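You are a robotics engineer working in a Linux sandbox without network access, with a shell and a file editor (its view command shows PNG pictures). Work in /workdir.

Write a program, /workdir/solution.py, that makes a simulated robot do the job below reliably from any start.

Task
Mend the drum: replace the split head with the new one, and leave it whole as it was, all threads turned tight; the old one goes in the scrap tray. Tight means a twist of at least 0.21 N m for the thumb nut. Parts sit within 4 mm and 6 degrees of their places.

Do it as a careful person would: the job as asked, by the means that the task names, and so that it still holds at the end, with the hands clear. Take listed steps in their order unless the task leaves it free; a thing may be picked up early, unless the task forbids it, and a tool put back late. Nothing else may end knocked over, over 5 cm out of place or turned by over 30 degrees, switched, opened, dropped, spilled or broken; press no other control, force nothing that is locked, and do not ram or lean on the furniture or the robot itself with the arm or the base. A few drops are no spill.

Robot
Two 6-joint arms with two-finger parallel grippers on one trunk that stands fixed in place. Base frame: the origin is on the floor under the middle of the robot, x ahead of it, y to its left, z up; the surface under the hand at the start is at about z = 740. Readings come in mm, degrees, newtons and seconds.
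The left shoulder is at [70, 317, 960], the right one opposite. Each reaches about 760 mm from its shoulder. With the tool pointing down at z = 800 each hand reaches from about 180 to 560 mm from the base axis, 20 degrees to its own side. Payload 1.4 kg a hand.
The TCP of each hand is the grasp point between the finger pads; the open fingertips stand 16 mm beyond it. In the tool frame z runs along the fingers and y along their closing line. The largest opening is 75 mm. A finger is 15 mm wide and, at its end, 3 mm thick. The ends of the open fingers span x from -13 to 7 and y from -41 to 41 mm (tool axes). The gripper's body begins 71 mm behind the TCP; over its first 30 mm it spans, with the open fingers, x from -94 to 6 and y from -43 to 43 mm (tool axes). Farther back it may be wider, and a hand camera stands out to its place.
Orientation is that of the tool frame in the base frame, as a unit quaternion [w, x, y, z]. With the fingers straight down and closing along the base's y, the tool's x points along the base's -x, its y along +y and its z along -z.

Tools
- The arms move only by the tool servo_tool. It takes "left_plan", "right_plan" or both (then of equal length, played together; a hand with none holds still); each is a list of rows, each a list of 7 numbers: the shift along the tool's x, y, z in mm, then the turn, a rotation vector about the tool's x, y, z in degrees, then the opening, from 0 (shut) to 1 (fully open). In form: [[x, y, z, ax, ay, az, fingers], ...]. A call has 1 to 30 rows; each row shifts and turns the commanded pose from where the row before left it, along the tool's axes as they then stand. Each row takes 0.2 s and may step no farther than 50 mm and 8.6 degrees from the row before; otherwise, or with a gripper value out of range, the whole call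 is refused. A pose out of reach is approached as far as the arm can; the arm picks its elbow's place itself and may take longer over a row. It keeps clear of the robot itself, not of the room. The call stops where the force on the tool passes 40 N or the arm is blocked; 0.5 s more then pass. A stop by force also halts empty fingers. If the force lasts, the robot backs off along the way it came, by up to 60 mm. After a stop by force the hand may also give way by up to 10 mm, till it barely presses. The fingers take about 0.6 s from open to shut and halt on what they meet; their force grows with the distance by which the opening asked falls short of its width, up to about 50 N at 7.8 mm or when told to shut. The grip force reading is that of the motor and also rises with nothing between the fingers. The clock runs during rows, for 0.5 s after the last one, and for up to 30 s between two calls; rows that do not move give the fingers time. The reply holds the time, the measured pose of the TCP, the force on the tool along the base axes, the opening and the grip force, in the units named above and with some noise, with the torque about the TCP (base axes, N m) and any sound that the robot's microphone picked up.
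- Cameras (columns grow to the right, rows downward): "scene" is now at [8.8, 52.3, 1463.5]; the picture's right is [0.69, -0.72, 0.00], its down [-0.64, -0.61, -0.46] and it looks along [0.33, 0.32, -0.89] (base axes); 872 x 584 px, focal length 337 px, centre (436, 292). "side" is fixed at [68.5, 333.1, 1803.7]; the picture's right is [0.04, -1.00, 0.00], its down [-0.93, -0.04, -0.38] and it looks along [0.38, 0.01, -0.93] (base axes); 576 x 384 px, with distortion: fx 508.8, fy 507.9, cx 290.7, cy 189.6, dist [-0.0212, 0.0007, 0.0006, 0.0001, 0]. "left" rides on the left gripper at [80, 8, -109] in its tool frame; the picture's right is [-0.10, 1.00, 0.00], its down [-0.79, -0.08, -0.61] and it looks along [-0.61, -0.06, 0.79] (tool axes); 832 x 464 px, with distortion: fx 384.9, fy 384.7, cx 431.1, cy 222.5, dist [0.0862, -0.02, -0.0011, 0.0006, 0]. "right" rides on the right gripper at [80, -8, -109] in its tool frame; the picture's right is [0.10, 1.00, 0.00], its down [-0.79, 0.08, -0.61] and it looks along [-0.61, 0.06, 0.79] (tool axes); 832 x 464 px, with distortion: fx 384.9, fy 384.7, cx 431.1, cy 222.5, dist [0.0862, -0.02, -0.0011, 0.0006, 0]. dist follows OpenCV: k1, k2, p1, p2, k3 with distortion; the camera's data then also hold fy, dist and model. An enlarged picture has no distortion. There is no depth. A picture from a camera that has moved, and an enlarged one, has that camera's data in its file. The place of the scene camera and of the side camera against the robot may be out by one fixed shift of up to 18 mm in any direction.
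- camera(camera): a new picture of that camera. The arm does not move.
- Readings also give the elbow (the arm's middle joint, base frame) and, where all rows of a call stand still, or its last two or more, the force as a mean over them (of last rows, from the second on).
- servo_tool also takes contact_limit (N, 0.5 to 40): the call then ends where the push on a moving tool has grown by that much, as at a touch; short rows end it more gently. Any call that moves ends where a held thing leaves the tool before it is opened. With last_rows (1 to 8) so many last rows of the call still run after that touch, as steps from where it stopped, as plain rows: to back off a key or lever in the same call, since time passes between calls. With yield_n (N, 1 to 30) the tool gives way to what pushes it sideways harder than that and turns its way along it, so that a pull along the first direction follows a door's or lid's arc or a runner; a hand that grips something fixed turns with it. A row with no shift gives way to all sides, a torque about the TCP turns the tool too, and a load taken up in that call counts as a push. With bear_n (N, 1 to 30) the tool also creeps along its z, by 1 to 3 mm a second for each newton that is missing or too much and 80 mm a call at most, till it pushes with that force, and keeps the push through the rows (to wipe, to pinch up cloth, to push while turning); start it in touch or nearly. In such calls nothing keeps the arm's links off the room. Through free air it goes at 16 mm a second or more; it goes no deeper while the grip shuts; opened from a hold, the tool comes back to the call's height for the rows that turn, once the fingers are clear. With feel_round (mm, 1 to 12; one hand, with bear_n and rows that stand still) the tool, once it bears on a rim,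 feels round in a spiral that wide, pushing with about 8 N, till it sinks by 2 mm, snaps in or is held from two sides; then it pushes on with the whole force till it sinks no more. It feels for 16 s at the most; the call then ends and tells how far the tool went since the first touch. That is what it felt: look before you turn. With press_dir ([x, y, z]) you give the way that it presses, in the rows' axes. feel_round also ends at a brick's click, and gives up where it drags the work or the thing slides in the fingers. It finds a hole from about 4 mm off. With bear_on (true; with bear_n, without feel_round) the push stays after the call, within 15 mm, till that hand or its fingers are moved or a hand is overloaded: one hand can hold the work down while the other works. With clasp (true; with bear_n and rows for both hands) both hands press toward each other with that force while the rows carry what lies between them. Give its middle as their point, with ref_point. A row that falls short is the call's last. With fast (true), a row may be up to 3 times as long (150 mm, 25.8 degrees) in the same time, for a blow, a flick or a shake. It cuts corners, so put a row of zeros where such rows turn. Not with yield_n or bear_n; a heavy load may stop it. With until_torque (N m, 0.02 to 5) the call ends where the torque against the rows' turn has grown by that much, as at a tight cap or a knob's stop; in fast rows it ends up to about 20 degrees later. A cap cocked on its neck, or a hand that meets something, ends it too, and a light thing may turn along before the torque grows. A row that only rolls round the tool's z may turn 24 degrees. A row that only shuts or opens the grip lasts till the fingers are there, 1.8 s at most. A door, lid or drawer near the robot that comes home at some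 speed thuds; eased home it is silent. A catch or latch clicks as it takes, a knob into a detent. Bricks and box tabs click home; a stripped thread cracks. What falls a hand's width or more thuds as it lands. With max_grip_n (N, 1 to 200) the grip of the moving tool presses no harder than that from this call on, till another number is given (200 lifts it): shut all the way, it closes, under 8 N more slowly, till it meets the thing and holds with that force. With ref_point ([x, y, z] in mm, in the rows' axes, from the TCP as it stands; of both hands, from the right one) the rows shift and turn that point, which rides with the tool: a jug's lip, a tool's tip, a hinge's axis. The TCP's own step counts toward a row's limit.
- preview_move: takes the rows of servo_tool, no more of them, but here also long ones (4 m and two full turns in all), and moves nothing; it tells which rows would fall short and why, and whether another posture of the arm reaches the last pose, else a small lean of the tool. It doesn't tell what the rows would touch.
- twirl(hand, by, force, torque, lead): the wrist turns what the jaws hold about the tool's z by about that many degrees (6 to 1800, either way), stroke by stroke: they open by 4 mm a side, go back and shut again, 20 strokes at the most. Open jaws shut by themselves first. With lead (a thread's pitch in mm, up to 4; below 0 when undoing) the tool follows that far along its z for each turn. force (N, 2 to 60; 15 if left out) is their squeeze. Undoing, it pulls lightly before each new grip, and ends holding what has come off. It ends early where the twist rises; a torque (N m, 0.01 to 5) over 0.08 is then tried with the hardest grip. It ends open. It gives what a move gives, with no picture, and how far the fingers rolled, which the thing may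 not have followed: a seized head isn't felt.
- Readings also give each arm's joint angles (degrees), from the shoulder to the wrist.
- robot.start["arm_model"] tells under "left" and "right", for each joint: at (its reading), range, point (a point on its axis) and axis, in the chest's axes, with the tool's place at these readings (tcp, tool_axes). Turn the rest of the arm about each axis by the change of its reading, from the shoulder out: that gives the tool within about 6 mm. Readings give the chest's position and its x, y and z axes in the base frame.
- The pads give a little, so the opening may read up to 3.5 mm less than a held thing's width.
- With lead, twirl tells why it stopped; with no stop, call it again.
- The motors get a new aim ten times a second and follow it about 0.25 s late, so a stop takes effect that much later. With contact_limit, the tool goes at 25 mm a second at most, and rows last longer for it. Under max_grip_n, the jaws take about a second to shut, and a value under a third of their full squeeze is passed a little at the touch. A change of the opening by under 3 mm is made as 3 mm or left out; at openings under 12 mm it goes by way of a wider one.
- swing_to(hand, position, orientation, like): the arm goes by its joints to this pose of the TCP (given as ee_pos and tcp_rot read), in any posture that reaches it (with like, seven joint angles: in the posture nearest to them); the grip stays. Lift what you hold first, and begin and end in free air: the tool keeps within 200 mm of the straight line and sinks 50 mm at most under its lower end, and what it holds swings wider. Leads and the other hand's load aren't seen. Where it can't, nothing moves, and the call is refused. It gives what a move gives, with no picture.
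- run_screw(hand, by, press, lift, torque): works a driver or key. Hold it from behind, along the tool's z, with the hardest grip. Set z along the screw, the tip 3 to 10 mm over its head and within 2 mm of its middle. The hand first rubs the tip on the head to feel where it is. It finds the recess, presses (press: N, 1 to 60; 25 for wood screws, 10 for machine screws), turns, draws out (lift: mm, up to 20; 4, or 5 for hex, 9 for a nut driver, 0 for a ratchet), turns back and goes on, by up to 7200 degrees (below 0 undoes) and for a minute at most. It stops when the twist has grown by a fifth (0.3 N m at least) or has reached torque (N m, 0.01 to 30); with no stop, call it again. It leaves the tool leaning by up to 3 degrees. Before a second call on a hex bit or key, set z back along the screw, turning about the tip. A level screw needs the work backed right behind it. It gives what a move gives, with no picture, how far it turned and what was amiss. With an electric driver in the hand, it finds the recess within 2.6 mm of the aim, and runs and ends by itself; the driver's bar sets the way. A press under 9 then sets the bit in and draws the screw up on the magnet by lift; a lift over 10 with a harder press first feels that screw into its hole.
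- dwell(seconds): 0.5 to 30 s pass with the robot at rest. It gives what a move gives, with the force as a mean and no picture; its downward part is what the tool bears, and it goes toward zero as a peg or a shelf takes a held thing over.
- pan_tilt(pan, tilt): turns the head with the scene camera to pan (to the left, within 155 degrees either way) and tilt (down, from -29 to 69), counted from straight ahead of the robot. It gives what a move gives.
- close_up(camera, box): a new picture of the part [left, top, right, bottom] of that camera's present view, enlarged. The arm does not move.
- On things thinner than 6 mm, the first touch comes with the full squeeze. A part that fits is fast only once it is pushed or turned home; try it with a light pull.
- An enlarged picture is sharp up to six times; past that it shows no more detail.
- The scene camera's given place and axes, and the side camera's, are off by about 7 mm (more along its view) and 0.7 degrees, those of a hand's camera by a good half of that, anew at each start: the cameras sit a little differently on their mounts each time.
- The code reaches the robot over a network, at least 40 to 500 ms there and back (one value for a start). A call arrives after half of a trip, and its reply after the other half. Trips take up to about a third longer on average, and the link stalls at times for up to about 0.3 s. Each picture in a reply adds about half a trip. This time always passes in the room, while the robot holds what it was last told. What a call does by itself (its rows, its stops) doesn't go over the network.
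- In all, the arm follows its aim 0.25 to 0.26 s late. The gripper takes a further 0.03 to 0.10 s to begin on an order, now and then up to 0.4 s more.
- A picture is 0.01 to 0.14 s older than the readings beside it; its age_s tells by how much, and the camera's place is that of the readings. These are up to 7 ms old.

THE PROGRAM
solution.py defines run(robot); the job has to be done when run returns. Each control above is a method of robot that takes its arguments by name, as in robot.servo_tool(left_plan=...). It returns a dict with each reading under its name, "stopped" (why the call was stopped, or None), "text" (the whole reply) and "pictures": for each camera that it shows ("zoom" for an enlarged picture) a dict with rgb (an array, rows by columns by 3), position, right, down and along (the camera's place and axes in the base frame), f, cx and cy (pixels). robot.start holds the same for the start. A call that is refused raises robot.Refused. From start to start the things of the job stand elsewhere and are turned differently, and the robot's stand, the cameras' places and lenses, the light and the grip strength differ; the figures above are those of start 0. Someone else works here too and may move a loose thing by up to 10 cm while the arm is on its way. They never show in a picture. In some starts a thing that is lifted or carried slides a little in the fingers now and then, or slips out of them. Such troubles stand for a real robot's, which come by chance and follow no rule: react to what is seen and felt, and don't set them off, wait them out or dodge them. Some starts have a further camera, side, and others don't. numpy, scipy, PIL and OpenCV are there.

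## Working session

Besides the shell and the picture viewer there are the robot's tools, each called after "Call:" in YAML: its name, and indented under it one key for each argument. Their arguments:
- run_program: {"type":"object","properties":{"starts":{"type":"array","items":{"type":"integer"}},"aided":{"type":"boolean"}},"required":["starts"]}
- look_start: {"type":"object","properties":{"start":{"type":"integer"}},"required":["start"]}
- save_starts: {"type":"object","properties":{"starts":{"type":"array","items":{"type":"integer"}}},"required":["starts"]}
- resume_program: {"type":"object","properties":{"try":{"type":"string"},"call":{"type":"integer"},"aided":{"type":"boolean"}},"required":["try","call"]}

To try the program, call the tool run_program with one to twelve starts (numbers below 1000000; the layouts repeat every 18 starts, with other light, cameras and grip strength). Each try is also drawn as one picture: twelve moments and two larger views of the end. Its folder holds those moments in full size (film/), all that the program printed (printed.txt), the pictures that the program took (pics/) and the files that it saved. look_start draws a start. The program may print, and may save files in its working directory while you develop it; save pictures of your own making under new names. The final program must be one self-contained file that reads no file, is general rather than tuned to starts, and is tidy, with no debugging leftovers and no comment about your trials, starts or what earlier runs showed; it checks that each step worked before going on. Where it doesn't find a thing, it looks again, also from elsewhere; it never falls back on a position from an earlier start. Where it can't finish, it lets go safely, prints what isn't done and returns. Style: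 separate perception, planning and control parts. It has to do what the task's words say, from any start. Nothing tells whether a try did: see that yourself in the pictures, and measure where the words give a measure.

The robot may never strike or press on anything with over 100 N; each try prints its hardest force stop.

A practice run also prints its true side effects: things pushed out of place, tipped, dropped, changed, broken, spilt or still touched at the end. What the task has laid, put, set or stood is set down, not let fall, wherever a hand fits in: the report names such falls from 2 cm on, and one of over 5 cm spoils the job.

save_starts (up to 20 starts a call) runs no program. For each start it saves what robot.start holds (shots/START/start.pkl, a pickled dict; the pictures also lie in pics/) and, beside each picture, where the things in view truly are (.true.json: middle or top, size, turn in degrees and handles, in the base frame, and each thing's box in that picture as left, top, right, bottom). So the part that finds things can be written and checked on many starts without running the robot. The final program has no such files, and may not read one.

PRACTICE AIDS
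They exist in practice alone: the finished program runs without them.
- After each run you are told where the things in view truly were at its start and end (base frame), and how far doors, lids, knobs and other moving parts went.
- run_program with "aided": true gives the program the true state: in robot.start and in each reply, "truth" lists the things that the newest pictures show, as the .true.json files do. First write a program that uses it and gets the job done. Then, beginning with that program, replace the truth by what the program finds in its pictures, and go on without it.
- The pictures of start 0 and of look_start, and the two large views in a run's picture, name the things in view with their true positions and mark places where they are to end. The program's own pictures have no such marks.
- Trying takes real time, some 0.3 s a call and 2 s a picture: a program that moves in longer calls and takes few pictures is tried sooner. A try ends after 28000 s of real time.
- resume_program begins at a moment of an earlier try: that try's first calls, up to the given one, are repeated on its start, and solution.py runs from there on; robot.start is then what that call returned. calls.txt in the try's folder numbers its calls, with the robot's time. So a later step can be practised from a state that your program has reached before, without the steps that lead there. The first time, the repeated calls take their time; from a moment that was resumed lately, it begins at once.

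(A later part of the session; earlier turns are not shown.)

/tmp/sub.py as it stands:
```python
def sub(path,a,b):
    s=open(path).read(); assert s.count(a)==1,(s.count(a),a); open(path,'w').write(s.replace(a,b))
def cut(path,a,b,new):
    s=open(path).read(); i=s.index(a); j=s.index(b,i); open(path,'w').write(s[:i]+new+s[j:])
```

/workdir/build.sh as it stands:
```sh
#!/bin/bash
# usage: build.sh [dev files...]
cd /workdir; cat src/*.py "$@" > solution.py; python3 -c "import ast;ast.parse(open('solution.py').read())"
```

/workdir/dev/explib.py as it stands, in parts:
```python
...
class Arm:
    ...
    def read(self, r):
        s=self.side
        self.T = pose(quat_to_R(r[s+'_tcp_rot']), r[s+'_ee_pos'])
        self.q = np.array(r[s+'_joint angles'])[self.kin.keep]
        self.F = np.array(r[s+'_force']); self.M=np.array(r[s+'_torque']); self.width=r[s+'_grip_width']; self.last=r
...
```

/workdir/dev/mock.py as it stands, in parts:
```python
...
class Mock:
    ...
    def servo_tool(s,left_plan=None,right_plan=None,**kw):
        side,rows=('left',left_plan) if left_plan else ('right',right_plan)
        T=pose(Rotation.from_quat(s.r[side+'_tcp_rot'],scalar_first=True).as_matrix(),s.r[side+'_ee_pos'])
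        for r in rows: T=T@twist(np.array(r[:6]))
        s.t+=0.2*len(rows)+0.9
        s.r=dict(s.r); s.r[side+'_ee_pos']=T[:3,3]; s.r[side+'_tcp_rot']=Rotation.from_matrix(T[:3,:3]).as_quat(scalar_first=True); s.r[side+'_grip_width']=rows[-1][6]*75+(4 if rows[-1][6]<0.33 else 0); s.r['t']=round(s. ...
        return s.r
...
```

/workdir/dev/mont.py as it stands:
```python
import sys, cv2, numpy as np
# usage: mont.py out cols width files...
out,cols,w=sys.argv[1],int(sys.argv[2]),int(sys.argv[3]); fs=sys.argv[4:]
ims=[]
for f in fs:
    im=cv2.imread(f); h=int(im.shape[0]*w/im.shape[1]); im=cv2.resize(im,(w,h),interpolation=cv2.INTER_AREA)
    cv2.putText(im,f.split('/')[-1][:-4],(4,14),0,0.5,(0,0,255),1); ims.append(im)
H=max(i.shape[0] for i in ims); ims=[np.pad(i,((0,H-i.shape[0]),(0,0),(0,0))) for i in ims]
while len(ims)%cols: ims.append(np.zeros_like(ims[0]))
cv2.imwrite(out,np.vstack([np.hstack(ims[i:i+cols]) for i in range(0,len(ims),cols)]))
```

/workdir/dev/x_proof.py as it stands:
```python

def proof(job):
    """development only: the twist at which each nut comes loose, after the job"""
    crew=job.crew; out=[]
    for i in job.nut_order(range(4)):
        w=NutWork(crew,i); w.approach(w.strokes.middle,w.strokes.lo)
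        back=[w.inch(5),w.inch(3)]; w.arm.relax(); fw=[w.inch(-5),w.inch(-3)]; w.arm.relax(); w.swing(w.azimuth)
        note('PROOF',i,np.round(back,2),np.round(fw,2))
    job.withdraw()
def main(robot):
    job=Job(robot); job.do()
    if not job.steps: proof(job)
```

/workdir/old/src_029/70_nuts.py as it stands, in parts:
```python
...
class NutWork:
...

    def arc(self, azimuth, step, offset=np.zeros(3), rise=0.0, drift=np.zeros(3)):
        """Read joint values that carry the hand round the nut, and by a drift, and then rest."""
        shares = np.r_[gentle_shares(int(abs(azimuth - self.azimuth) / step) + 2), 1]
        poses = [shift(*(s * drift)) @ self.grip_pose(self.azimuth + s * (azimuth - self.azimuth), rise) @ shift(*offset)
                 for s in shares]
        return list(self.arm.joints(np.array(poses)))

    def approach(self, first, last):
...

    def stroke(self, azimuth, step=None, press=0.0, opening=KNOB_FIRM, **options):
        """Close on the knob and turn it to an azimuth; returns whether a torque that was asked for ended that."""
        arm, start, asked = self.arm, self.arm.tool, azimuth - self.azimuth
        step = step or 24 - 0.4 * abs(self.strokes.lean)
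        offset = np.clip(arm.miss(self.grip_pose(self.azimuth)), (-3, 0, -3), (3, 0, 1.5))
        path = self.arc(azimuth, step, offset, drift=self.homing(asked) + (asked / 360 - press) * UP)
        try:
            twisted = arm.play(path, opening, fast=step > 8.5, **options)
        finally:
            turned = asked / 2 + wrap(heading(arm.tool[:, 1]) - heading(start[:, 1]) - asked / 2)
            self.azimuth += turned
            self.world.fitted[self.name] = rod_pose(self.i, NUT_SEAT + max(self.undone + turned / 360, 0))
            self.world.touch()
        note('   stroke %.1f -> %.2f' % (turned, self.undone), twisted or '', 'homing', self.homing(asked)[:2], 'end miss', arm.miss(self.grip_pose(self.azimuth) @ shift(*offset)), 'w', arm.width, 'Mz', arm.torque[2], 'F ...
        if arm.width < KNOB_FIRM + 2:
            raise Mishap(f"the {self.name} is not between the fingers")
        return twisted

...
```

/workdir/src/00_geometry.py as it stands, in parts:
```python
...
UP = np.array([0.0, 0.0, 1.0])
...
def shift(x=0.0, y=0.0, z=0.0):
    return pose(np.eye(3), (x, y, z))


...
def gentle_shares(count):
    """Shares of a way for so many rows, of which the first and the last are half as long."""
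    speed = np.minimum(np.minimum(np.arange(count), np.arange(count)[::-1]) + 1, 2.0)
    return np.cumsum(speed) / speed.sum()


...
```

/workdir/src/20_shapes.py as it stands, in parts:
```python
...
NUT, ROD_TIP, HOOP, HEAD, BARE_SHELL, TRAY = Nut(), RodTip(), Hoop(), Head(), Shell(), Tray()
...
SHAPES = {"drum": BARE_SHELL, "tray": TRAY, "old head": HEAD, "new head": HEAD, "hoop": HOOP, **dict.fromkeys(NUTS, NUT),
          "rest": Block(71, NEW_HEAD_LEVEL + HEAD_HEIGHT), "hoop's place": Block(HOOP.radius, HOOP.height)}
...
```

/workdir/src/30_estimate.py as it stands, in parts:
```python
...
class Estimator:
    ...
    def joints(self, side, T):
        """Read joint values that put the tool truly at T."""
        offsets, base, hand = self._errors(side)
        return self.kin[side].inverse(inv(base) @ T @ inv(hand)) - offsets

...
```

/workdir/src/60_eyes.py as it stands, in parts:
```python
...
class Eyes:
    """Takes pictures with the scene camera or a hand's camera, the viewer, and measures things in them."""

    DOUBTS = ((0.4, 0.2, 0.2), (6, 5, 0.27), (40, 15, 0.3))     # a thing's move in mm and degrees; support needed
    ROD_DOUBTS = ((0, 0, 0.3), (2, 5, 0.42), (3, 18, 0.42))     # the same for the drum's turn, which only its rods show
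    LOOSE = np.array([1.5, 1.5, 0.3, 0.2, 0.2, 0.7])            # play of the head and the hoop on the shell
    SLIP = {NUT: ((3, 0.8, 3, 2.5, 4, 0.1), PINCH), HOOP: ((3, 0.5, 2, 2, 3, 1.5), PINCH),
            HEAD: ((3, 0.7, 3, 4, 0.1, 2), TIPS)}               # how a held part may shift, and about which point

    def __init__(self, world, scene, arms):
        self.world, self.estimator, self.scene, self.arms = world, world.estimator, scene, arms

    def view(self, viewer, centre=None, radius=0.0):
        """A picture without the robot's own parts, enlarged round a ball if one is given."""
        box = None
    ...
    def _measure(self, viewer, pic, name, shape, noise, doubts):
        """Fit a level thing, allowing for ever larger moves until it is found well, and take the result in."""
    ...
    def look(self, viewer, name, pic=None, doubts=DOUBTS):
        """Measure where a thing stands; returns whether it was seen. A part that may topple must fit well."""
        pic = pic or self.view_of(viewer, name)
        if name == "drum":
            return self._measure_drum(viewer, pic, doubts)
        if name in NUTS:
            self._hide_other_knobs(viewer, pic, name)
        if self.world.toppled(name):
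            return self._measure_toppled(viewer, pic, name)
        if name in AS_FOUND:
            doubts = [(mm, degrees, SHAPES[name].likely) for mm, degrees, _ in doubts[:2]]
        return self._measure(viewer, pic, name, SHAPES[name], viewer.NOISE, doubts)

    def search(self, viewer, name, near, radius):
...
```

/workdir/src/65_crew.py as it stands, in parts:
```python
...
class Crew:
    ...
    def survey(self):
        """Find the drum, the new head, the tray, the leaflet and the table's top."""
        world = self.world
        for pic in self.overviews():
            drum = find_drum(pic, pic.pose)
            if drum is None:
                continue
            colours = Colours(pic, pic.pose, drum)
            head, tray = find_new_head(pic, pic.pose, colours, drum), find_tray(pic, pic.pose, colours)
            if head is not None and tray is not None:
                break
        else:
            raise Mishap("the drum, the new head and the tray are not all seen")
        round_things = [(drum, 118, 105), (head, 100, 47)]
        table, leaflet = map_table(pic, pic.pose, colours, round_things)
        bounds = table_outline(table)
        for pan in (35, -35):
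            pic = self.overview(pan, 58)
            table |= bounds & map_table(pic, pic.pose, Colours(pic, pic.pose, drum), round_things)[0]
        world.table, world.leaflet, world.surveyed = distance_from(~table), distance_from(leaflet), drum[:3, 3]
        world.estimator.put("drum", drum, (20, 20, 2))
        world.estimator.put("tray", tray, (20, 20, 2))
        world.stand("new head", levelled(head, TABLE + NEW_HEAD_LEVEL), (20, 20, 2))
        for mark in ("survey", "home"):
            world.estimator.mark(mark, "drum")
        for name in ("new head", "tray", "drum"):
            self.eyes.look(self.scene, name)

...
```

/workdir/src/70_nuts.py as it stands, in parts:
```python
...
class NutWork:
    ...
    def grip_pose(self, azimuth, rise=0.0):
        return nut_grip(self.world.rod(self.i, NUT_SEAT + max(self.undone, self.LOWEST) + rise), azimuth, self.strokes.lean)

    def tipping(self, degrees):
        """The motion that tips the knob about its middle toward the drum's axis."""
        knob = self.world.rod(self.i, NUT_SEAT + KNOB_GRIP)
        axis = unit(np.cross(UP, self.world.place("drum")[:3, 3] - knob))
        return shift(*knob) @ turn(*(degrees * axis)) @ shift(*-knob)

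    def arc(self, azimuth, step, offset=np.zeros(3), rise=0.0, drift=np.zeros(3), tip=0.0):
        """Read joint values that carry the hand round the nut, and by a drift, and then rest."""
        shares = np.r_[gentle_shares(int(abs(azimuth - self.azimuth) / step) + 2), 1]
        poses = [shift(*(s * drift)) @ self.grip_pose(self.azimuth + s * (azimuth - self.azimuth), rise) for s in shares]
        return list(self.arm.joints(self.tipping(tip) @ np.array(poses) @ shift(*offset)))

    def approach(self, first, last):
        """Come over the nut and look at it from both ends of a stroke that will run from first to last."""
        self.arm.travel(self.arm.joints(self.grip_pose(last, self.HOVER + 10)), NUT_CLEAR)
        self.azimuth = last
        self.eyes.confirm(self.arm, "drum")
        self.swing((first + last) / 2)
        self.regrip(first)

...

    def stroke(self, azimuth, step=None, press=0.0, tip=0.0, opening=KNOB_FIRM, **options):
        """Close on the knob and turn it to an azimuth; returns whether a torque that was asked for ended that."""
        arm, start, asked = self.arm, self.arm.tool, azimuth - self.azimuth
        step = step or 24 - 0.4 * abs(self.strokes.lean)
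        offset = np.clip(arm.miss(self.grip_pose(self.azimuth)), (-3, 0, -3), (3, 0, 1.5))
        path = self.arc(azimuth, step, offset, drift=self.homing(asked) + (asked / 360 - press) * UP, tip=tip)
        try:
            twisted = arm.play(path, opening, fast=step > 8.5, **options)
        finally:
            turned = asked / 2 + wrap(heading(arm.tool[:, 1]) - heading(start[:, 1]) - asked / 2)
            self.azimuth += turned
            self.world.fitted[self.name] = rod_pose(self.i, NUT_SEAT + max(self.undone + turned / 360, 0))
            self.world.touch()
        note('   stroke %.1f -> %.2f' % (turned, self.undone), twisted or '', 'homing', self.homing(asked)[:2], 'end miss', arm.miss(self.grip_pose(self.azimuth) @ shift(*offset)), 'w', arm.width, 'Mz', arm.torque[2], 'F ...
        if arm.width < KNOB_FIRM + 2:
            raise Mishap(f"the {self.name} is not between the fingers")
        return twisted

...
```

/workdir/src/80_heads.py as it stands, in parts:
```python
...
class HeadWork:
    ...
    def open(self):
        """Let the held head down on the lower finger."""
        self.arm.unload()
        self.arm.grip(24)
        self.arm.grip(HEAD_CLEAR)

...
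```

```bash
cd /workdir && cat src/30_estimate.py | sed -n '/^class Estimator/,$p'; grep -n "def head_picture" -A22 src/*.py | cut -d- -f3-
```

```text
class Estimator:
    """Kalman filter over the errors of the arms and of the scene camera, and the places (x, y, yaw) of things that
    stand level. An arm's errors: joint offsets, a shift and turn of its base, of its hand, and the joints' play."""

    JOINTS, BASE, HAND, PLAY, SIZE = slice(0, 6), slice(6, 12), slice(12, 18), slice(18, 24), 24
    PLAY_SIZE = np.array([0.1, 0.04, 0.04, 0.08, 0.08, 0.08])
    PRIOR = np.r_[1.5, 1.5, 1.5, 4, 4, 3, 6, 6, 6, 1.2, 1.2, 1, 4, 4, 4, 1.5, 1.5, 2, PLAY_SIZE]

    def __init__(self):
        self.x, self.P = np.zeros(0), np.zeros((0, 0))
        self.slots, self.kin = {}, {}
        self._slot("scene", np.zeros(9), (10, 10, 10, 5, 5, 7, 0.7, 0.7, 0.7))

    def _slot(self, name, value, sigma):
        if name not in self.slots:
            self.slots[name] = np.arange(len(self.x), len(self.x) + len(value))
            self.x, self.P = np.pad(self.x, (0, len(value))), np.pad(self.P, (0, len(value)))
        i = self.slots[name]
        self.x[i], self.P[i], self.P[:, i] = value, 0, 0
        self.P[i, i] = np.square(sigma)

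    def add_arm(self, side, kin):
        """The errors are large in angle but leave the fingertips near their read place, which ties them together."""
        self.kin[side] = kin
        self._slot(side, np.zeros(self.SIZE), self.PRIOR)
        q, i = np.array([0, 25, -10, 70, 0, 0.0]), self.slots[side]
        H = self._jacobian(lambda x: self.tool(side, q, x), self.x, i)[:3]
        gain = self.P @ H.T @ np.linalg.inv(H @ self.P @ H.T + 10 ** 2 * np.eye(3))
        self.P -= gain @ H @ self.P

    def put(self, name, T, sigma=(10, 10, 5)):
        self._slot(name, [T[0, 3], T[1, 3], heading(T[:, 0])], sigma)

    def mark(self, name, thing):
        """Remember where a thing is now, so that later corrections of the whole scene move the mark too."""
        self._slot(name, self.x[self.slots[thing]], np.zeros(3))
        i, j = self.slots[name], self.slots[thing]
        self.P[i] = self.P[j]
        self.P[:, i] = self.P[:, j]

    def doubt(self, name, mm, degrees):
        i = self.slots[name]
        self.P[i, i] += np.square([mm, mm, degrees])

    def place(self, name, height=0.0, x=None):
        px, py, yaw = (self.x if x is None else x)[self.slots[name]]
        return upright(px, py, TABLE + height, yaw)

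    def _errors(self, side, x=None):
        e = (self.x if x is None else x)[self.slots[side]]
        at = shift(*self.kin[side].base)
        return e[self.JOINTS] + e[self.PLAY], at @ twist(e[self.BASE]) @ inv(at), twist(e[self.HAND])

    def tool(self, side, q, x=None):
        """True tool pose at read joint values."""
        offsets, base, hand = self._errors(side, x)
        return base @ self.kin[side].forward(q + offsets) @ hand

    def joints(self, side, T):
        """Read joint values that put the tool truly at T."""
        offsets, base, hand = self._errors(side)
        return self.kin[side].inverse(inv(base) @ T @ inv(hand)) - offsets

    def arm_moved(self, side, change):
        """The play in a joint is forgotten as the joint moves, and the other errors drift a little."""
        i = self.slots[side]
        keep = np.exp(-np.abs(change) / 3.0)
        play = i[self.PLAY]
        self.x[play] *= keep
        self.P[play] *= keep[:, None]
        self.P[:, play] *= keep
        self.P[play, play] += self.PLAY_SIZE ** 2 * (1 - keep ** 2)
        self.P[i[self.JOINTS], i[self.JOINTS]] += 0.02 ** 2 * min(np.abs(change).max() / 45, 1)

    @staticmethod
    def _jacobian(function, x, indices):
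        H, back = np.zeros((6, len(x))), inv(function(x))
        for i in indices:
            step = x.copy()
            step[i] += 0.01
            D = back @ function(step)
            H[:, i] = np.r_[D[:3, 3], np.degrees([D[2, 1], D[0, 2], D[1, 0]])] / 0.01
        return H

    def camera(self, viewer, x=None):
        """True pose of a hand's camera or of the scene camera."""
        if viewer.name in self.kin:
            return self.tool(viewer.name, viewer.q, x) @ viewer.mount
        e = (self.x if x is None else x)[self.slots[viewer.name]]
        return shift(*e[:3]) @ viewer.given @ twist(e[3:])

    def _view(self, viewer, name, height):
        def seen(x):
            return inv(self.camera(viewer, x)) @ self.place(name, height, x)
        return seen, np.r_[self.slots[viewer.name], self.slots[name]]

    def expect(self, viewer, name, height, noise):
        """Pose and covariance of a thing in the frame of a camera; noise is that of the single picture."""
        seen, indices = self._view(viewer, name, height)
        H = self._jacobian(seen, self.x, indices)
        return seen(self.x), H @ self.P @ H.T + np.diag(np.square(noise))

    def observe(self, viewer, name, height, noise, fit):
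        """Take in a fit that was made with expect's result as its prior."""
        seen, indices = self._view(viewer, name, height)
        x = self.x
        for _ in range(3):
            H = self._jacobian(seen, x, indices)
            precision = np.linalg.inv(H @ self.P @ H.T + np.diag(np.square(noise)))
            gain = self.P @ H.T @ precision
            x = self.x + gain @ (untwist(inv(seen(x)) @ fit.T) + H @ (x - self.x))
        self.x = x
        self.P = self.P - gain @ H @ self.P + gain @ np.linalg.inv(fit.info + precision) @ gain.T
        self.P = (self.P + self.P.T) / 2
src/25_scene.py:51:def head_picture(data):
    """A picture from the head camera without the shoulder plate."""
    pic = Picture(data)
    corners = [(x, y, PLATE[1, 2]) for x in (20, PLATE[1, 0] + 10) for y in PLATE[:, 1]]
    pic.block(apply(inv(pic.pose), corners))
    return pic


def glare_box(pic):
    """The box round a large washed-out patch, which an enlarged picture exposes better; None if there is none."""
    glare = (cv2.GaussianBlur(pic.rgb[..., :2].min(-1), (0, 0), 2) > 240) & (pic.blocked == 0)
    glare = cv2.morphologyEx(glare.astype(np.uint8), cv2.MORPH_OPEN, np.ones((11, 11), np.uint8))
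    _, _, stats, middles = cv2.connectedComponentsWithStats(glare)
    for (x, y, w, h, area), middle in zip(stats[1:], middles[1:]):
        if area > 0.04 * glare.size and np.abs(middle / [pic.w, pic.h] - 0.5).max() < 0.25:
            return [int(v) for v in (x, y, x + w, y + h)]
    return None


def best_level_fit(pic, camera, shape, guesses, sigma):
    """The best edge fit of a level shape near any of the guessed poses: (pose in the base frame, support)."""
    fits = [locate(pic, shape, inv(camera) @ T, np.diag(np.square(sigma))) for T in guesses]
    if not fits:
```

```bash
cd /workdir && sed -n 12,14p runs/032_start216/notes.txt | cut -c1-170; for r in runs/025_* runs/027_* runs/032_*; do echo -n "${r#runs/} "; grep -m3 " look .* s 0.4" $r/notes.txt | sed 's/ look //; s/ s 0.4 # [0-9]* sup/ /; s/ n [0-9]*//; s/ est.*//' | tr -s ' ' | tr '\n' '|'; echo; done; ls runs/032_start216/*.jpg | head; python3 dev/mont.py view/a.png 2 800 runs/032_start216/o0018.jpg runs/032_start216/o0020.jpg
```

```text
 look new head s 0.4 # 16 sup 0.50 n 328 sur 1 d [5.9 7.4 6.4 0.1] est [550.4 636.5] -0.0 true [545, 660, 779] -63 0
 look tray s 0.4 # 18 sup 0.65 n 359 sur 14 d [-2.9  8.  -9.3 -0.1] est [456.2  36.8] 87.7 
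 look drum s 0.4 # 20 sup 0.63 n 1181 sur 49 d [-15.6   3.5   7.9  -0.2] est [394.3 330.1] 44.5 true [390, 350, 783] -90 0
025_start36 new head 0.47 sur 1 d [11.7 12.4 -8.3 0. ]|tray 0.57 sur 6 d [ 5.3 -1.3 -3.6 -0. ]|drum 0.64 sur 1 d [-1.9 -2.3 1. -0.6]|
025_start38 new head 0.56 sur 0 d [ 0.8 -1.3 -0.3 -0. ]|tray 0.48 sur 4 d [ 3.2 -2.5 -1.9 -0.1]|drum 0.64 sur 1 d [ 4.8 0.9 0.5 -0.2]|
025_start39 new head 0.54 sur 1 d [14.9 3.9 -9.5 0.1]|tray 0.63 sur 0 d [-5. -7. 0.1 -0.4]|drum 0.58 sur 4 d [ 4.7 -4.9 -2.8 -0.2]|
025_start44 new head 0.54 sur 4 d [ 12.6 -5.4 -14.7 -0. ]|tray 0.60 sur 1 d [ 2.8 -17.8 0.1 0.3]|drum 0.57 sur 0 d [10.6 -0.1 -0. -0.2]|
025_start47 new head 0.53 sur 1 d [ 5.2 11.1 -9.3 0. ]|tray 0.69 sur 6 d [ -8.4 -17.3 -3.5 0.2]|drum 0.57 sur 0 d [-3.4 1.3 -0.2 0.5]|
025_start55 new head 0.59 sur 0 d [ 0. -1. -1.6 -0.1]|tray 0.69 sur 0 d [4.7 0.6 0.1 0.1]|drum 0.59 sur 2 d [ 0.1 -6.1 1.2 0.1]|
025_start58 new head 0.57 sur 0 d [ 5.5 -1. -0.7 0. ]|tray 0.57 sur 1 d [-1.7 10.2 -1.5 -0.4]|drum 0.59 sur 2 d [ 0.2 -0.1 1.9 -0.2]|
025_start59 new head 0.54 sur 2 d [ 15.2 1.1 -12.7 0. ]|tray 0.53 sur 5 d [ -0.9 -17. -2.6 -0.3]|drum 0.55 sur 0 d [1.2 4.4 0.4 0.2]|
025_start63 new head 0.59 sur 1 d [1.1 0.4 4.3 0.1]|tray 0.63 sur 3 d [ 1.2 0.8 -1.3 0. ]|drum 0.57 sur 1 d [-2.5 8.7 -0. 0.3]|
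025_start66 new head 0.56 sur 1 d [-4.7 -3.1 5.4 0. ]|tray 0.65 sur 1 d [ 5.7 2.3 -0.6 -0.5]|drum 0.57 sur 4 d [-2. -2.6 2.2 -0.7]|
025_start67 new head 0.53 sur 0 d [-5.8 1.7 2.7 0. ]|tray 0.65 sur 1 d [ 0.5 -3.4 0.5 -0. ]|drum 0.60 sur 0 d [ 0.6 2.2 -0.3 0.3]|
025_start69 new head 0.55 sur 2 d [12.6 7.1 4.9 0.1]|tray 0.62 sur 1 d [ 0.3 11.7 -1.7 -0.2]|drum 0.56 sur 1 d [-0.9 9. -1.2 -0.3]|
027_start216 new head 0.50 sur 2 d [6.4 7.9 6.3 0.1]|tray 0.64 sur 15 d [ 0.4 8.1 -9.7 0.1]|drum 0.63 sur 57 d [-16.9 3.3 8.5 -0.1]|
027_start217 new head 0.54 sur 3 d [17. 6. -9.6 0.1]|tray 0.62 sur 1 d [-8.1 4.5 -1. -0.5]|drum 0.54 sur 2 d [ 4.7 5. -1.6 -0.4]|
027_start218 new head 0.57 sur 0 d [-2.6 -0.8 0.6 -0. ]|tray 0.55 sur 4 d [ 2.3 -10.6 -1.6 0.2]|drum 0.60 sur 1 d [-1.7 -8.5 -0.7 0.1]|
027_start219 new head 0.56 sur 1 d [-2.1 -2.5 -5.9 -0.1]|tray 0.69 sur 2 d [ 4.1 -14.9 -1.6 0. ]|drum 0.58 sur 3 d [-1.6 -6.7 2.2 0.2]|
027_start220 new head 0.55 sur 1 d [1.7 0.5 4.6 0.1]|tray 0.56 sur 6 d [-5.1 5.3 -4. -0.3]|drum 0.54 sur 3 d [-8.8 1.3 2.3 -0.5]|
027_start221 new head 0.56 sur 1 d [-4.4 -2.9 6.8 0. ]|tray 0.58 sur 2 d [ 2.9 2.2 0.3 -0.7]|drum 0.54 sur 1 d [-0.4 5.4 -0.1 -0. ]|
027_start222 new head 0.51 sur 1 d [ 5. 3.5 -6.5 0. ]|tray 0.55 sur 2 d [ -4.4 -11.7 -0.3 -2.1]|drum 0.58 sur 1 d [ 5.2 2.7 -1.5 0.1]|
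027_start223 new head 0.49 sur 1 d [ 0.9 0.9 -7.9 -0.1]|tray 0.61 sur 3 d [ -1.5 -10.5 3.4 -1. ]|drum 0.56 sur 4 d [-4.5 -3.6 -2.3 -0.1]|
027_start224 new head 0.56 sur 3 d [16. -0.7 0.8 0.1]|tray 0.59 sur 1 d [ 3.6 4.2 -1.5 -1.3]|drum 0.58 sur 0 d [ 7.2 7.1 -0.3 0.1]|
027_start225 new head 0.54 sur 0 d [ 6.1 3.8 -0.7 0.1]|tray 0.55 sur 1 d [-0.5 4.7 0.2 0.1]|drum 0.55 sur 1 d [ 0.8 4.5 -0.8 0.3]|
027_start226 new head 0.48 sur 0 d [-1.4 0.5 5.7 0. ]|tray 0.60 sur 2 d [ 0.7 2.2 -2.5 -0.3]|drum 0.58 sur 3 d [-7.8 -0.4 2.2 -0.2]|
027_start227 new head 0.50 sur 1 d [ 7.1 4.9 -2.3 0. ]|tray 0.61 sur 4 d [ 0.4 3.4 -2.1 -0.2]|drum 0.56 sur 1 d [2.2 7.6 0.4 0.1]|
032_start216 new head 0.50 sur 1 d [5.9 7.4 6.4 0.1]|tray 0.65 sur 14 d [-2.9 8. -9.3 -0.1]|drum 0.63 sur 49 d [-15.6 3.5 7.9 -0.2]|
032_start3 new head 0.52 sur 0 d [ 0.7 -2. 2. -0. ]|tray 0.62 sur 2 d [ 2.2 1.3 -2.6 -0.1]|drum 0.57 sur 4 d [-7.2 -0.6 2.4 -0.3]|
032_start58 new head 0.57 sur 0 d [ 5.7 -1.1 -0.7 0. ]|tray 0.57 sur 1 d [-1.6 10.2 -1.5 -0.3]|drum 0.59 sur 2 d [-0.1 -0.3 2. -0.2]|
032_start8 new head 0.56 sur 1 d [13.1 3.6 -6.7 0. ]|tray 0.61 sur 0 d [-9.4 3. -0.4 -0.1]|drum 0.57 sur 1 d [ 5.4 3.2 -0.9 0. ]|
runs/032_start216/o0016.jpg
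runs/032_start216/o0018.jpg
runs/032_start216/o0020.jpg
runs/032_start216/o0020_40.jpg
runs/032_start216/o0020_6.jpg
runs/032_start216/o0024.jpg
runs/032_start216/o0036.jpg
runs/032_start216/o0048.jpg
runs/032_start216/o0052.jpg
runs/032_start216/o0064.jpg
```

View /workdir/view/a.png

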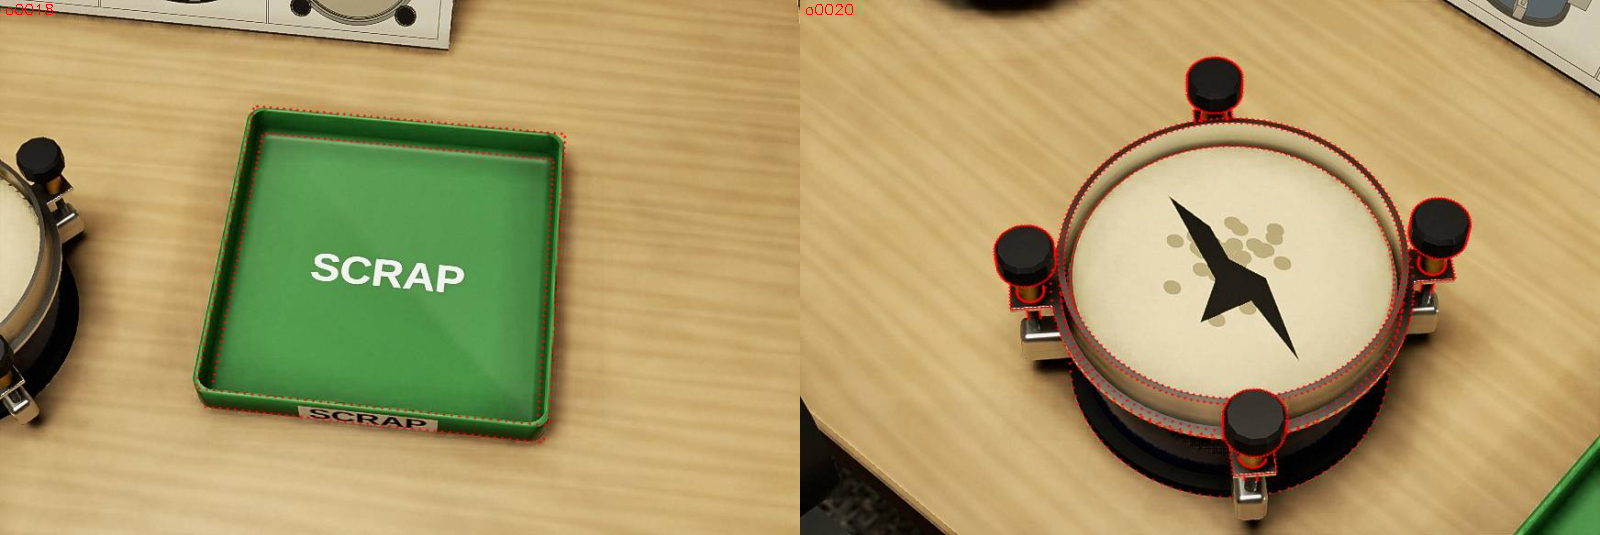

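```bash
cd /workdir && python3 - <<'E'
exec(open('/tmp/sub.py').read())
p='src/70_nuts.py'
cut(p,'    def tipping(self','    def approach(','''    def arc(self, azimuth, step, offset=np.zeros(3), rise=0.0, drift=np.zeros(3)):
        """Read joint values that carry the hand round the nut, and by a drift, and then rest."""
        shares = np.r_[gentle_shares(int(abs(azimuth - self.azimuth) / step) + 2), 1]
        poses = [shift(*(s * drift)) @ self.grip_pose(self.azimuth + s * (azimuth - self.azimuth), rise) for s in shares]
        return list(self.arm.joints(np.array(poses) @ shift(*offset)))

''')
sub(p,'press=0.0, tip=0.0, opening','press=0.0, opening')
sub(p,' * UP, tip=tip)',' * UP)')
p='src/60_eyes.py'
sub(p,'''    SLIP = {NUT''','''    COARSE = np.array([2, 2, 6, 0.5, 0.5, 0.5])                 # error of a fit of the tray, whose walls are thick
    SLIP = {NUT''')
sub(p,'''        return self._measure(viewer, pic, name, SHAPES[name], viewer.NOISE, doubts)
''','''        return self._measure(viewer, pic, name, SHAPES[name], viewer.NOISE + self.COARSE * (name == "tray"), doubts)
''')
sub('src/65_crew.py','for name in ("new head", "tray", "drum"):','for name in ("drum", "new head", "tray"):')
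E
grep -n '"tray"' src/*.py | cut -c1-170; grep -n "class Tray" -A22 src/20_shapes.py; cat src/80_heads.py; sed -n 135,260p src/65_crew.py
```

```text
src/20_shapes.py:213:SHAPES = {"drum": BARE_SHELL, "tray": TRAY, "old head": HEAD, "new head": HEAD, "hoop": HOOP, **dict.fromkeys(NUTS, NUT),
src/40_world.py:86:        return TRAY_FLOOR if np.abs(apply(inv(self.place("tray")), point)[:2]).max() < TRAY_HALF else 0.0
src/40_world.py:127:        if "tray" in self.estimator.slots and "tray" not in ignore:
src/40_world.py:128:            wall = np.abs(np.abs(apply(inv(self.place("tray")), P)[..., :2]).max(-1) - TRAY_HALF + 2.5) - 2.5
src/45_plans.py:165:    bare = (edge > 12) & (np.abs(apply(inv(world.place("tray")), places)).max(1) > TRAY_HALF)
src/45_plans.py:273:HEAD_WAYS = (("drum", "tray"), ("rest", "drum"))
src/45_plans.py:279:    tray = world.place("tray", TRAY_FLOOR)
src/45_plans.py:301:    for pitch in {"drum": (10, 14, 18, 22, 26), "rest": (10, 14, 18, 22), "tray": (20, 26, 32, 38, 44, 50)}[where]:
src/45_plans.py:306:        cost = pitch / (3 if where == "tray" else 1) - 1.5 * min(ease.max(), 9)
src/60_eyes.py:110:        return self._measure(viewer, pic, name, SHAPES[name], viewer.NOISE + self.COARSE * (name == "tray"), doubts)
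src/65_crew.py:89:        world.estimator.put("tray", tray, (20, 20, 2))
src/65_crew.py:93:        for name in ("drum", "new head", "tray"):
src/65_crew.py:169:        for name in ("tray", *world.standing):
src/80_heads.py:91:        self.eyes.look(self.eyes.scene, "tray")
src/80_heads.py:94:        self.eyes.confirm(arm, "tray")
src/90_job.py:84:            work = HeadWork(crew, "old head", "drum", "tray")
137:class Tray:
138-    """Square tray; the origin is on the table under its middle."""
139-
140-    radius, height = 1.42 * TRAY_HALF, TRAY_HEIGHT
141-
142-    def __init__(self):
143-        def square(half, z):
144-            return [moved_rows(T, polyline([(half, -half, z), (half, half, z)], 5)) for T in QUARTERS]
145-        self.rows = np.vstack(square(TRAY_HALF, TRAY_HEIGHT) + square(TRAY_HALF, 0) + square(TRAY_HALF - 5, TRAY_FLOOR))
146-
147-    def edges(self, eye):
148-        return self.rows
149-
150-    def hides(self, P, eye):
151-        lo, hi = (TRAY_HALF - 4.5, 0.5 - TRAY_HALF, 0.3), (TRAY_HALF - 0.5, TRAY_HALF - 0.5, TRAY_HEIGHT - 0.5)
152-        return np.any([behind_box(apply(T, P), apply(T, eye), lo, hi) for T in QUARTERS], 0)
153-
154-
155-class Fingers:
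156-    """Both fingers at an opening, in the tool's frame."""
157-
158-    SECTIONS = ((16, -5, 2.7), (1.5, -18, 5.2), (-11, -27, 7.4), (-48, -62, 22.4), (-62, -94, 22.8))  # z, -x end, thickness
159-


# ======================================================================================
# The job: the heads
# ======================================================================================

class HeadWork:
    """Carries a head by its edge, with the hand coming from the side."""

    def __init__(self, crew, name, source, target):
        self.world, self.eyes, self.name = crew.world, crew.eyes, name
        if crew.load:
            roll = 90 if crew.arm.load_pose[1, 2] * tool_turn(0, 90, 90)[2, 1] > 0 else -90
            self.taking = self.leaving = plan_side_grip(self.world, crew.arm.reach.holding(), roll, target)[1]
        else:
            _, self.taking, self.leaving = plan_head_move(self.world, crew.reaches, source, target)
        if self.leaving is None:
            raise Mishap(f"no arm can carry the {name} from the {source} to the {target}")
        fresh = self.leaving.side not in crew.calibrated
        self.arm = crew.take_arm(self.leaving.side)
        if fresh and not crew.load:
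            _, *grips = plan_head_move(self.world, [self.arm.reach], source, target)
            self.taking, self.leaving = grips if grips[1] else (self.taking, self.leaving)
        note('HEAD', source, self.taking.side, self.taking.roll, self.taking.azimuth, self.taking.pitch, self.leaving.azimuth, self.leaving.pitch, 't', self.arm.reply['t'])  #DBG

    def enter(self, name, level, depth):
        """Bring the open fingers round the head's edge; returns where that edge is."""
        arm, grip = self.arm, self.taking

        def edge():
            return grip.edge(self.world.place(name, level)[:3, 3])
        arm.travel(arm.joints(grip.pose(edge() + 25 * UP, -25, HEAD_CLEAR)), HEAD_CLEAR)
        self.eyes.confirm(arm, name)
        arm.glide(grip.pose(edge() - 4 * UP, -20, HEAD_CLEAR), step=6, free=True)
        self.eyes.look(arm, name, doubts=Eyes.DOUBTS[:2])
        T = grip.pose(edge() - 4 * UP, depth, HEAD_CLEAR)
        arm.glide(T, step=4)
        note('   enter miss', arm.miss(T), arm.force)  #DBG
        if np.linalg.norm(arm.miss(T)) > 9:
            raise Mishap(f"the fingers did not get round the {self.name}")
        return edge()

    def lift(self, depth, rise, drift=(0, 0, 0)):
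        """Close on the head, which then lies flat between the pads, and raise it."""
        arm, flat = self.arm, SideGrip(self.arm.name, self.taking.roll, 0, 0)
        arm.grip(0)
        by_ring = arm.width < HEAD_HEIGHT - 5
        arm.hold(self.name, inv(flat.pose(flat.edge(np.zeros(3)), *((5, arm.width + 1) if by_ring else (depth, HEAD_HEIGHT)))))
        self.world.remove(self.name)
        arm.hoist(rise, 6, drift, free=True)
        self.eyes.check_load(arm)

    def tilted(self, edge, lever, more=0.0):
        """Where the near edge is once the head, hinged so far ahead of it, lies along the fingers."""
        tilt = np.radians(self.taking.pitch + more)
        return edge + lever * (np.sin(tilt) * UP + (1 - np.cos(tilt)) * self.taking.ahead)

    def take_from_shell(self):
        """Tilt the head up on the lower finger until it lies along the fingers, and only then close them."""
        arm, grip = self.arm, self.taking
        edge = self.enter("drum", HEAD_SEAT, SHALLOW - 1)
        self.world.touch()
        arm.glide(grip.pose(edge + 20 * UP, SHALLOW, HEAD_CLEAR), step=4)
        arm.glide(grip.pose(self.tilted(edge, HEAD_RADIUS + SHELL_RADIUS, 1), SHALLOW + 5, HEAD_HEIGHT), step=4)
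        self.lift(SHALLOW + 3, 40, 3 * grip.ahead)

    def take_from_rest(self):
        arm, world, grip = self.arm, self.world, self.taking
        q = plan_view(arm.reach, arm.mount, world.place(self.name, 40)[:3, 3], 0, 280, 40)
        if q is not None:
            arm.travel(q, Arm.FULL_WIDTH)
            self.eyes.confirm(arm, self.name)
        edge = self.enter(self.name, NEW_HEAD_LEVEL, DEEP)
        arm.glide(grip.pose(self.tilted(edge, 125), DEEP, HEAD_HEIGHT), step=4)
        world.stand("rest", world.place(self.name))
        self.lift(DEEP, 45)

    def open(self):
        """Let the held head down on the lower finger."""
        self.arm.unload()
        self.arm.grip(24)
        self.arm.grip(HEAD_CLEAR)

    def leave_in_tray(self):
        """Stand the far edge on the tray's floor, then lower the near edge on the lower finger."""
        arm, world, grip = self.arm, self.world, self.leaving

        def touching():
            T = grip.pose(tray_edge(world, grip), SHALLOW, HEAD_HEIGHT)
            return shift(z=TABLE + TRAY_FLOOR - apply(T @ arm.load_pose, HEAD.rim)[:, 2].min()) @ T
        self.eyes.look(self.eyes.scene, "tray")
        arm.travel(arm.joints(shift(z=35) @ touching()))
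        self.eyes.check_load(arm)
        self.eyes.confirm(arm, "tray")
        arm.glide(shift(z=-5) @ touching(), step=5)
        edge, rises = tray_edge(world, grip), np.arange(10.0, 30, 3)
        self.open()
        free = arm.reach.ease([grip.pose(edge + rise * UP, SHALLOW, HEAD_CLEAR) for rise in rises], HEAD_CLEAR) > 3
        rise = rises[np.argmax(free)] if free.any() else rises[-1]
        world.stand(self.name, shift(*(edge + HEAD_RADIUS * grip.ahead)), (8, 8, 1))
        arm.glide(grip.pose(edge + rise * UP, SHALLOW, HEAD_CLEAR), step=5)
        arm.glide(grip.pose(edge + (rise + 4) * UP, -12, HEAD_CLEAR), step=4)
        arm.glide(grip.pose(edge + 70 * UP, -12, HEAD_CLEAR), step=10)

    def lay_on_shell(self):
        """Hook the far side of the collar over the shell, then let the near side down on the lower finger."""
        arm, world, grip = self.arm, self.world, self.leaving

        def hooking(beyond, above):
            """The tool pose that has the collar's far lip so far beyond and above the shell's far rim."""
            lying = grip.turn @ arm.load_pose
            lip = apply(lying, SHELL_RADIUS * unit((grip.ahead @ lying[:3, :3]) * [1, 1, 0]))
            return shift(*(world.place("drum", SHELL_TOP + above)[:3, 3] + (SHELL_RADIUS + beyond) * grip.ahead - lip)) @ grip.turn
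        self.eyes.look(self.eyes.scene, "drum")
        arm.travel(arm.joints(hooking(4, 35)))
        for above in (10, -10):
            self.eyes.check_load(arm)
            self.eyes.look(arm, "drum", doubts=Eyes.DOUBTS[:2])
            self.eyes.sight(arm)
            arm.glide(hooking(4, above), step=4)
        arm.glide(hooking(-5, -13), step=2)
        world.touch()
        world.fitted[self.name] = SEATS[self.name]
        edge, across = grip.edge(world.place("drum", HEAD_SEAT)[:3, 3]), np.cross(UP, grip.ahead)
        edge += across * ((hooking(0, 0)[:3, 3] - edge) @ across)
        self.open()
        for rise, depth, step in ((SHELL_TOP - HEAD_SEAT + 6, 5, 4), (-3, 3, 3), (-3, -20, 5), (30, -25, 10)):
            arm.glide(grip.pose(edge + rise * UP, depth, HEAD_CLEAR), step=step)


def nudge_head(crew, name, T):
    """Push a head that lies askew on the shell, with the pose T in the drum's frame, toward its seat."""
    world = crew.world
    side, (high, clear, centred) = needed(plan_nudge(world, crew.reaches, crew.arm.name, T), f"no finger can push the {name} over")
    world.fitted[name] = T
    arm = crew.take_arm(side)
    arm.travel(arm.joints(world.place("drum") @ high), 0)
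    crew.eyes.confirm(arm, "drum")
    arm.settle(world.place("drum") @ clear, 8, free=True)
    arm.glide(world.place("drum") @ centred, step=2)
    note('NUDGE', side, untwist(T), 'miss', arm.miss(world.place("drum") @ centred), arm.force)  #DBG
    world.touch()
    world.fitted[name] = SEATS[name]
    for stop in (clear, high):
        arm.glide(world.place("drum") @ stop, step=8)
        """The pose in the drum's frame of a part on the drum, seen with the hands clear; None if it is not there."""
        for viewer in itertools.islice(self.viewers(self.world.place("drum", 80)[:3, 3], 300, 30), 2):
            T = self.eyes.fitted_pose(viewer, name)
            if T is not None:
                return T
        return None

    def find_lost(self, name):
        """Find a part that is not where it was: back on the drum, or lying somewhere round its last place."""
        world, last = self.world, middle_of(SHAPES[name], self.world.lost[name])
        if flat_distance(last, (world.place("drum") @ SEATS[name])[:3, 3]) < 45 and near_seat(name, self.fitted_pose(name)):
            world.fitted[name] = shift(z=THREAD * (name in NUTS)) @ SEATS[name]
        else:
            near = np.r_[last[:2], TABLE + world.ground(last) + 15]
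            if not any(self.eyes.search(viewer, name, near, radius) for viewer in self.viewers(near)
                       for radius in ((130, 400) if viewer is self.scene else (160,))):
                raise Unfinished(f"the {name} is not found any more")
        del world.lost[name]
        if world.toppled(name) and name not in NUTS:
            near = middle_of(SHAPES[name], world.pose(name))
            any(viewer is not self.scene and self.eyes.search(viewer, name, near, 40) for viewer in self.viewers(near))

    def recover(self):
        """Back away from whatever went wrong and look at everything again."""
        arm, world = self.arm, self.world
        world.touch()
        arm.relax()
        if arm.load and not arm.gripping:
            world.lose(arm.load, arm.tool @ arm.load_pose)
            arm.unload()
        arm.back_off()
        self.find("drum")
        if self.load:
            return
        for name in ("tray", *world.standing):
            if name in AS_FOUND:
                self.eyes.look(self.scene, name)
            elif not isinstance(SHAPES[name], Block) and not world.toppled(name):
                self.find(name)
        for name in set(NUTS) & set(world.fitted):
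            if world.fitted[name][2, 3] > NUT_SEAT + THREAD - 1 and not near_seat(name, self.fitted_pose(name)):
                world.lose(name, world.pose(name))
        for name in list(world.lost):
            self.find_lost(name)

    def put_aside(self):
        """Set whatever the working hand holds down on a free part of the table, tilted as it is."""
        arm, shape = self.arm, SHAPES[self.load]
        rim = apply(arm.tool @ arm.load_pose, shape.rim)
        low = np.r_[rim[:, :2].mean(0), rim[:, 2].min()]

        def grips(place):
            return [upright(*place, yaw) @ shift(*-low) @ arm.tool for yaw in range(0, 360, 20)]
        places = free_places(self.world, shape.radius + 15, 50, (2 * low + arm.kin.base) / 3)
        _, T = needed(next(spots(arm.reach, places, grips, NUT_WIDE), None), f"there is no place for the {arm.load}")
        arm.travel(arm.joints(shift(z=25) @ T))
        arm.lower(T)
        arm.relax()
        self.world.lay(arm.load, arm.tool @ arm.load_pose)
        arm.unload()
```

```bash
cd /workdir && bash build.sh dev/lib4.py && sed -i "s/s.r\[side+'_torque'\]=\[0,0,0.5\]/s.r[side+'_torque']=[0,0,0.5*np.sign(sum(r[5] for r in rows))]/" dev/mock.py && timeout 500 python3 dev/mock.py 0 | tail -5 | cut -c1-250; bash build.sh dev/lib4.py dev/x_proof.py
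```

```text
0 t 1522 cpu 15 llllrllllllllllll MISHAP stroke < <lambda> < inch < run_down < fit_nuts the first nut is not between the fingers | MISHAP stroke < <lambda> < inch < run_down < fit_nuts the second nut is not between the fingers | MISHAP stroke < <lamb
```

```bash
cd /workdir && sed -i "s/rows\[-1\]\[6\]\*75+(4 if rows\[-1\]\[6\]<0.33 else 0)/(28 if 0.23<rows[-1][6]<0.25 else rows[-1][6]*75+(4 if rows[-1][6]<0.33 else 0))/" dev/mock.py && bash build.sh dev/lib4.py && timeout 500 python3 dev/mock.py 0 | tail -5 | cut -c1-250; bash build.sh dev/lib4.py dev/x_proof.py; grep "stroke" runs/031_start216/notes.txt runs/032_*/notes.txt | sed 's/.* w \([0-9.]*\) .*/\1/' | sort -n | uniq -c | head -4
```

```text
0 t 1528 cpu 12 llllrlllllllllllll 
      1 runs/032_start216/notes.txt:    w=NutWork(crew,i); S=w.strokes; w.approach(S.hi-share*S.span,S.lo)
      4 27.3
    157 27.4
    101 27.5
```

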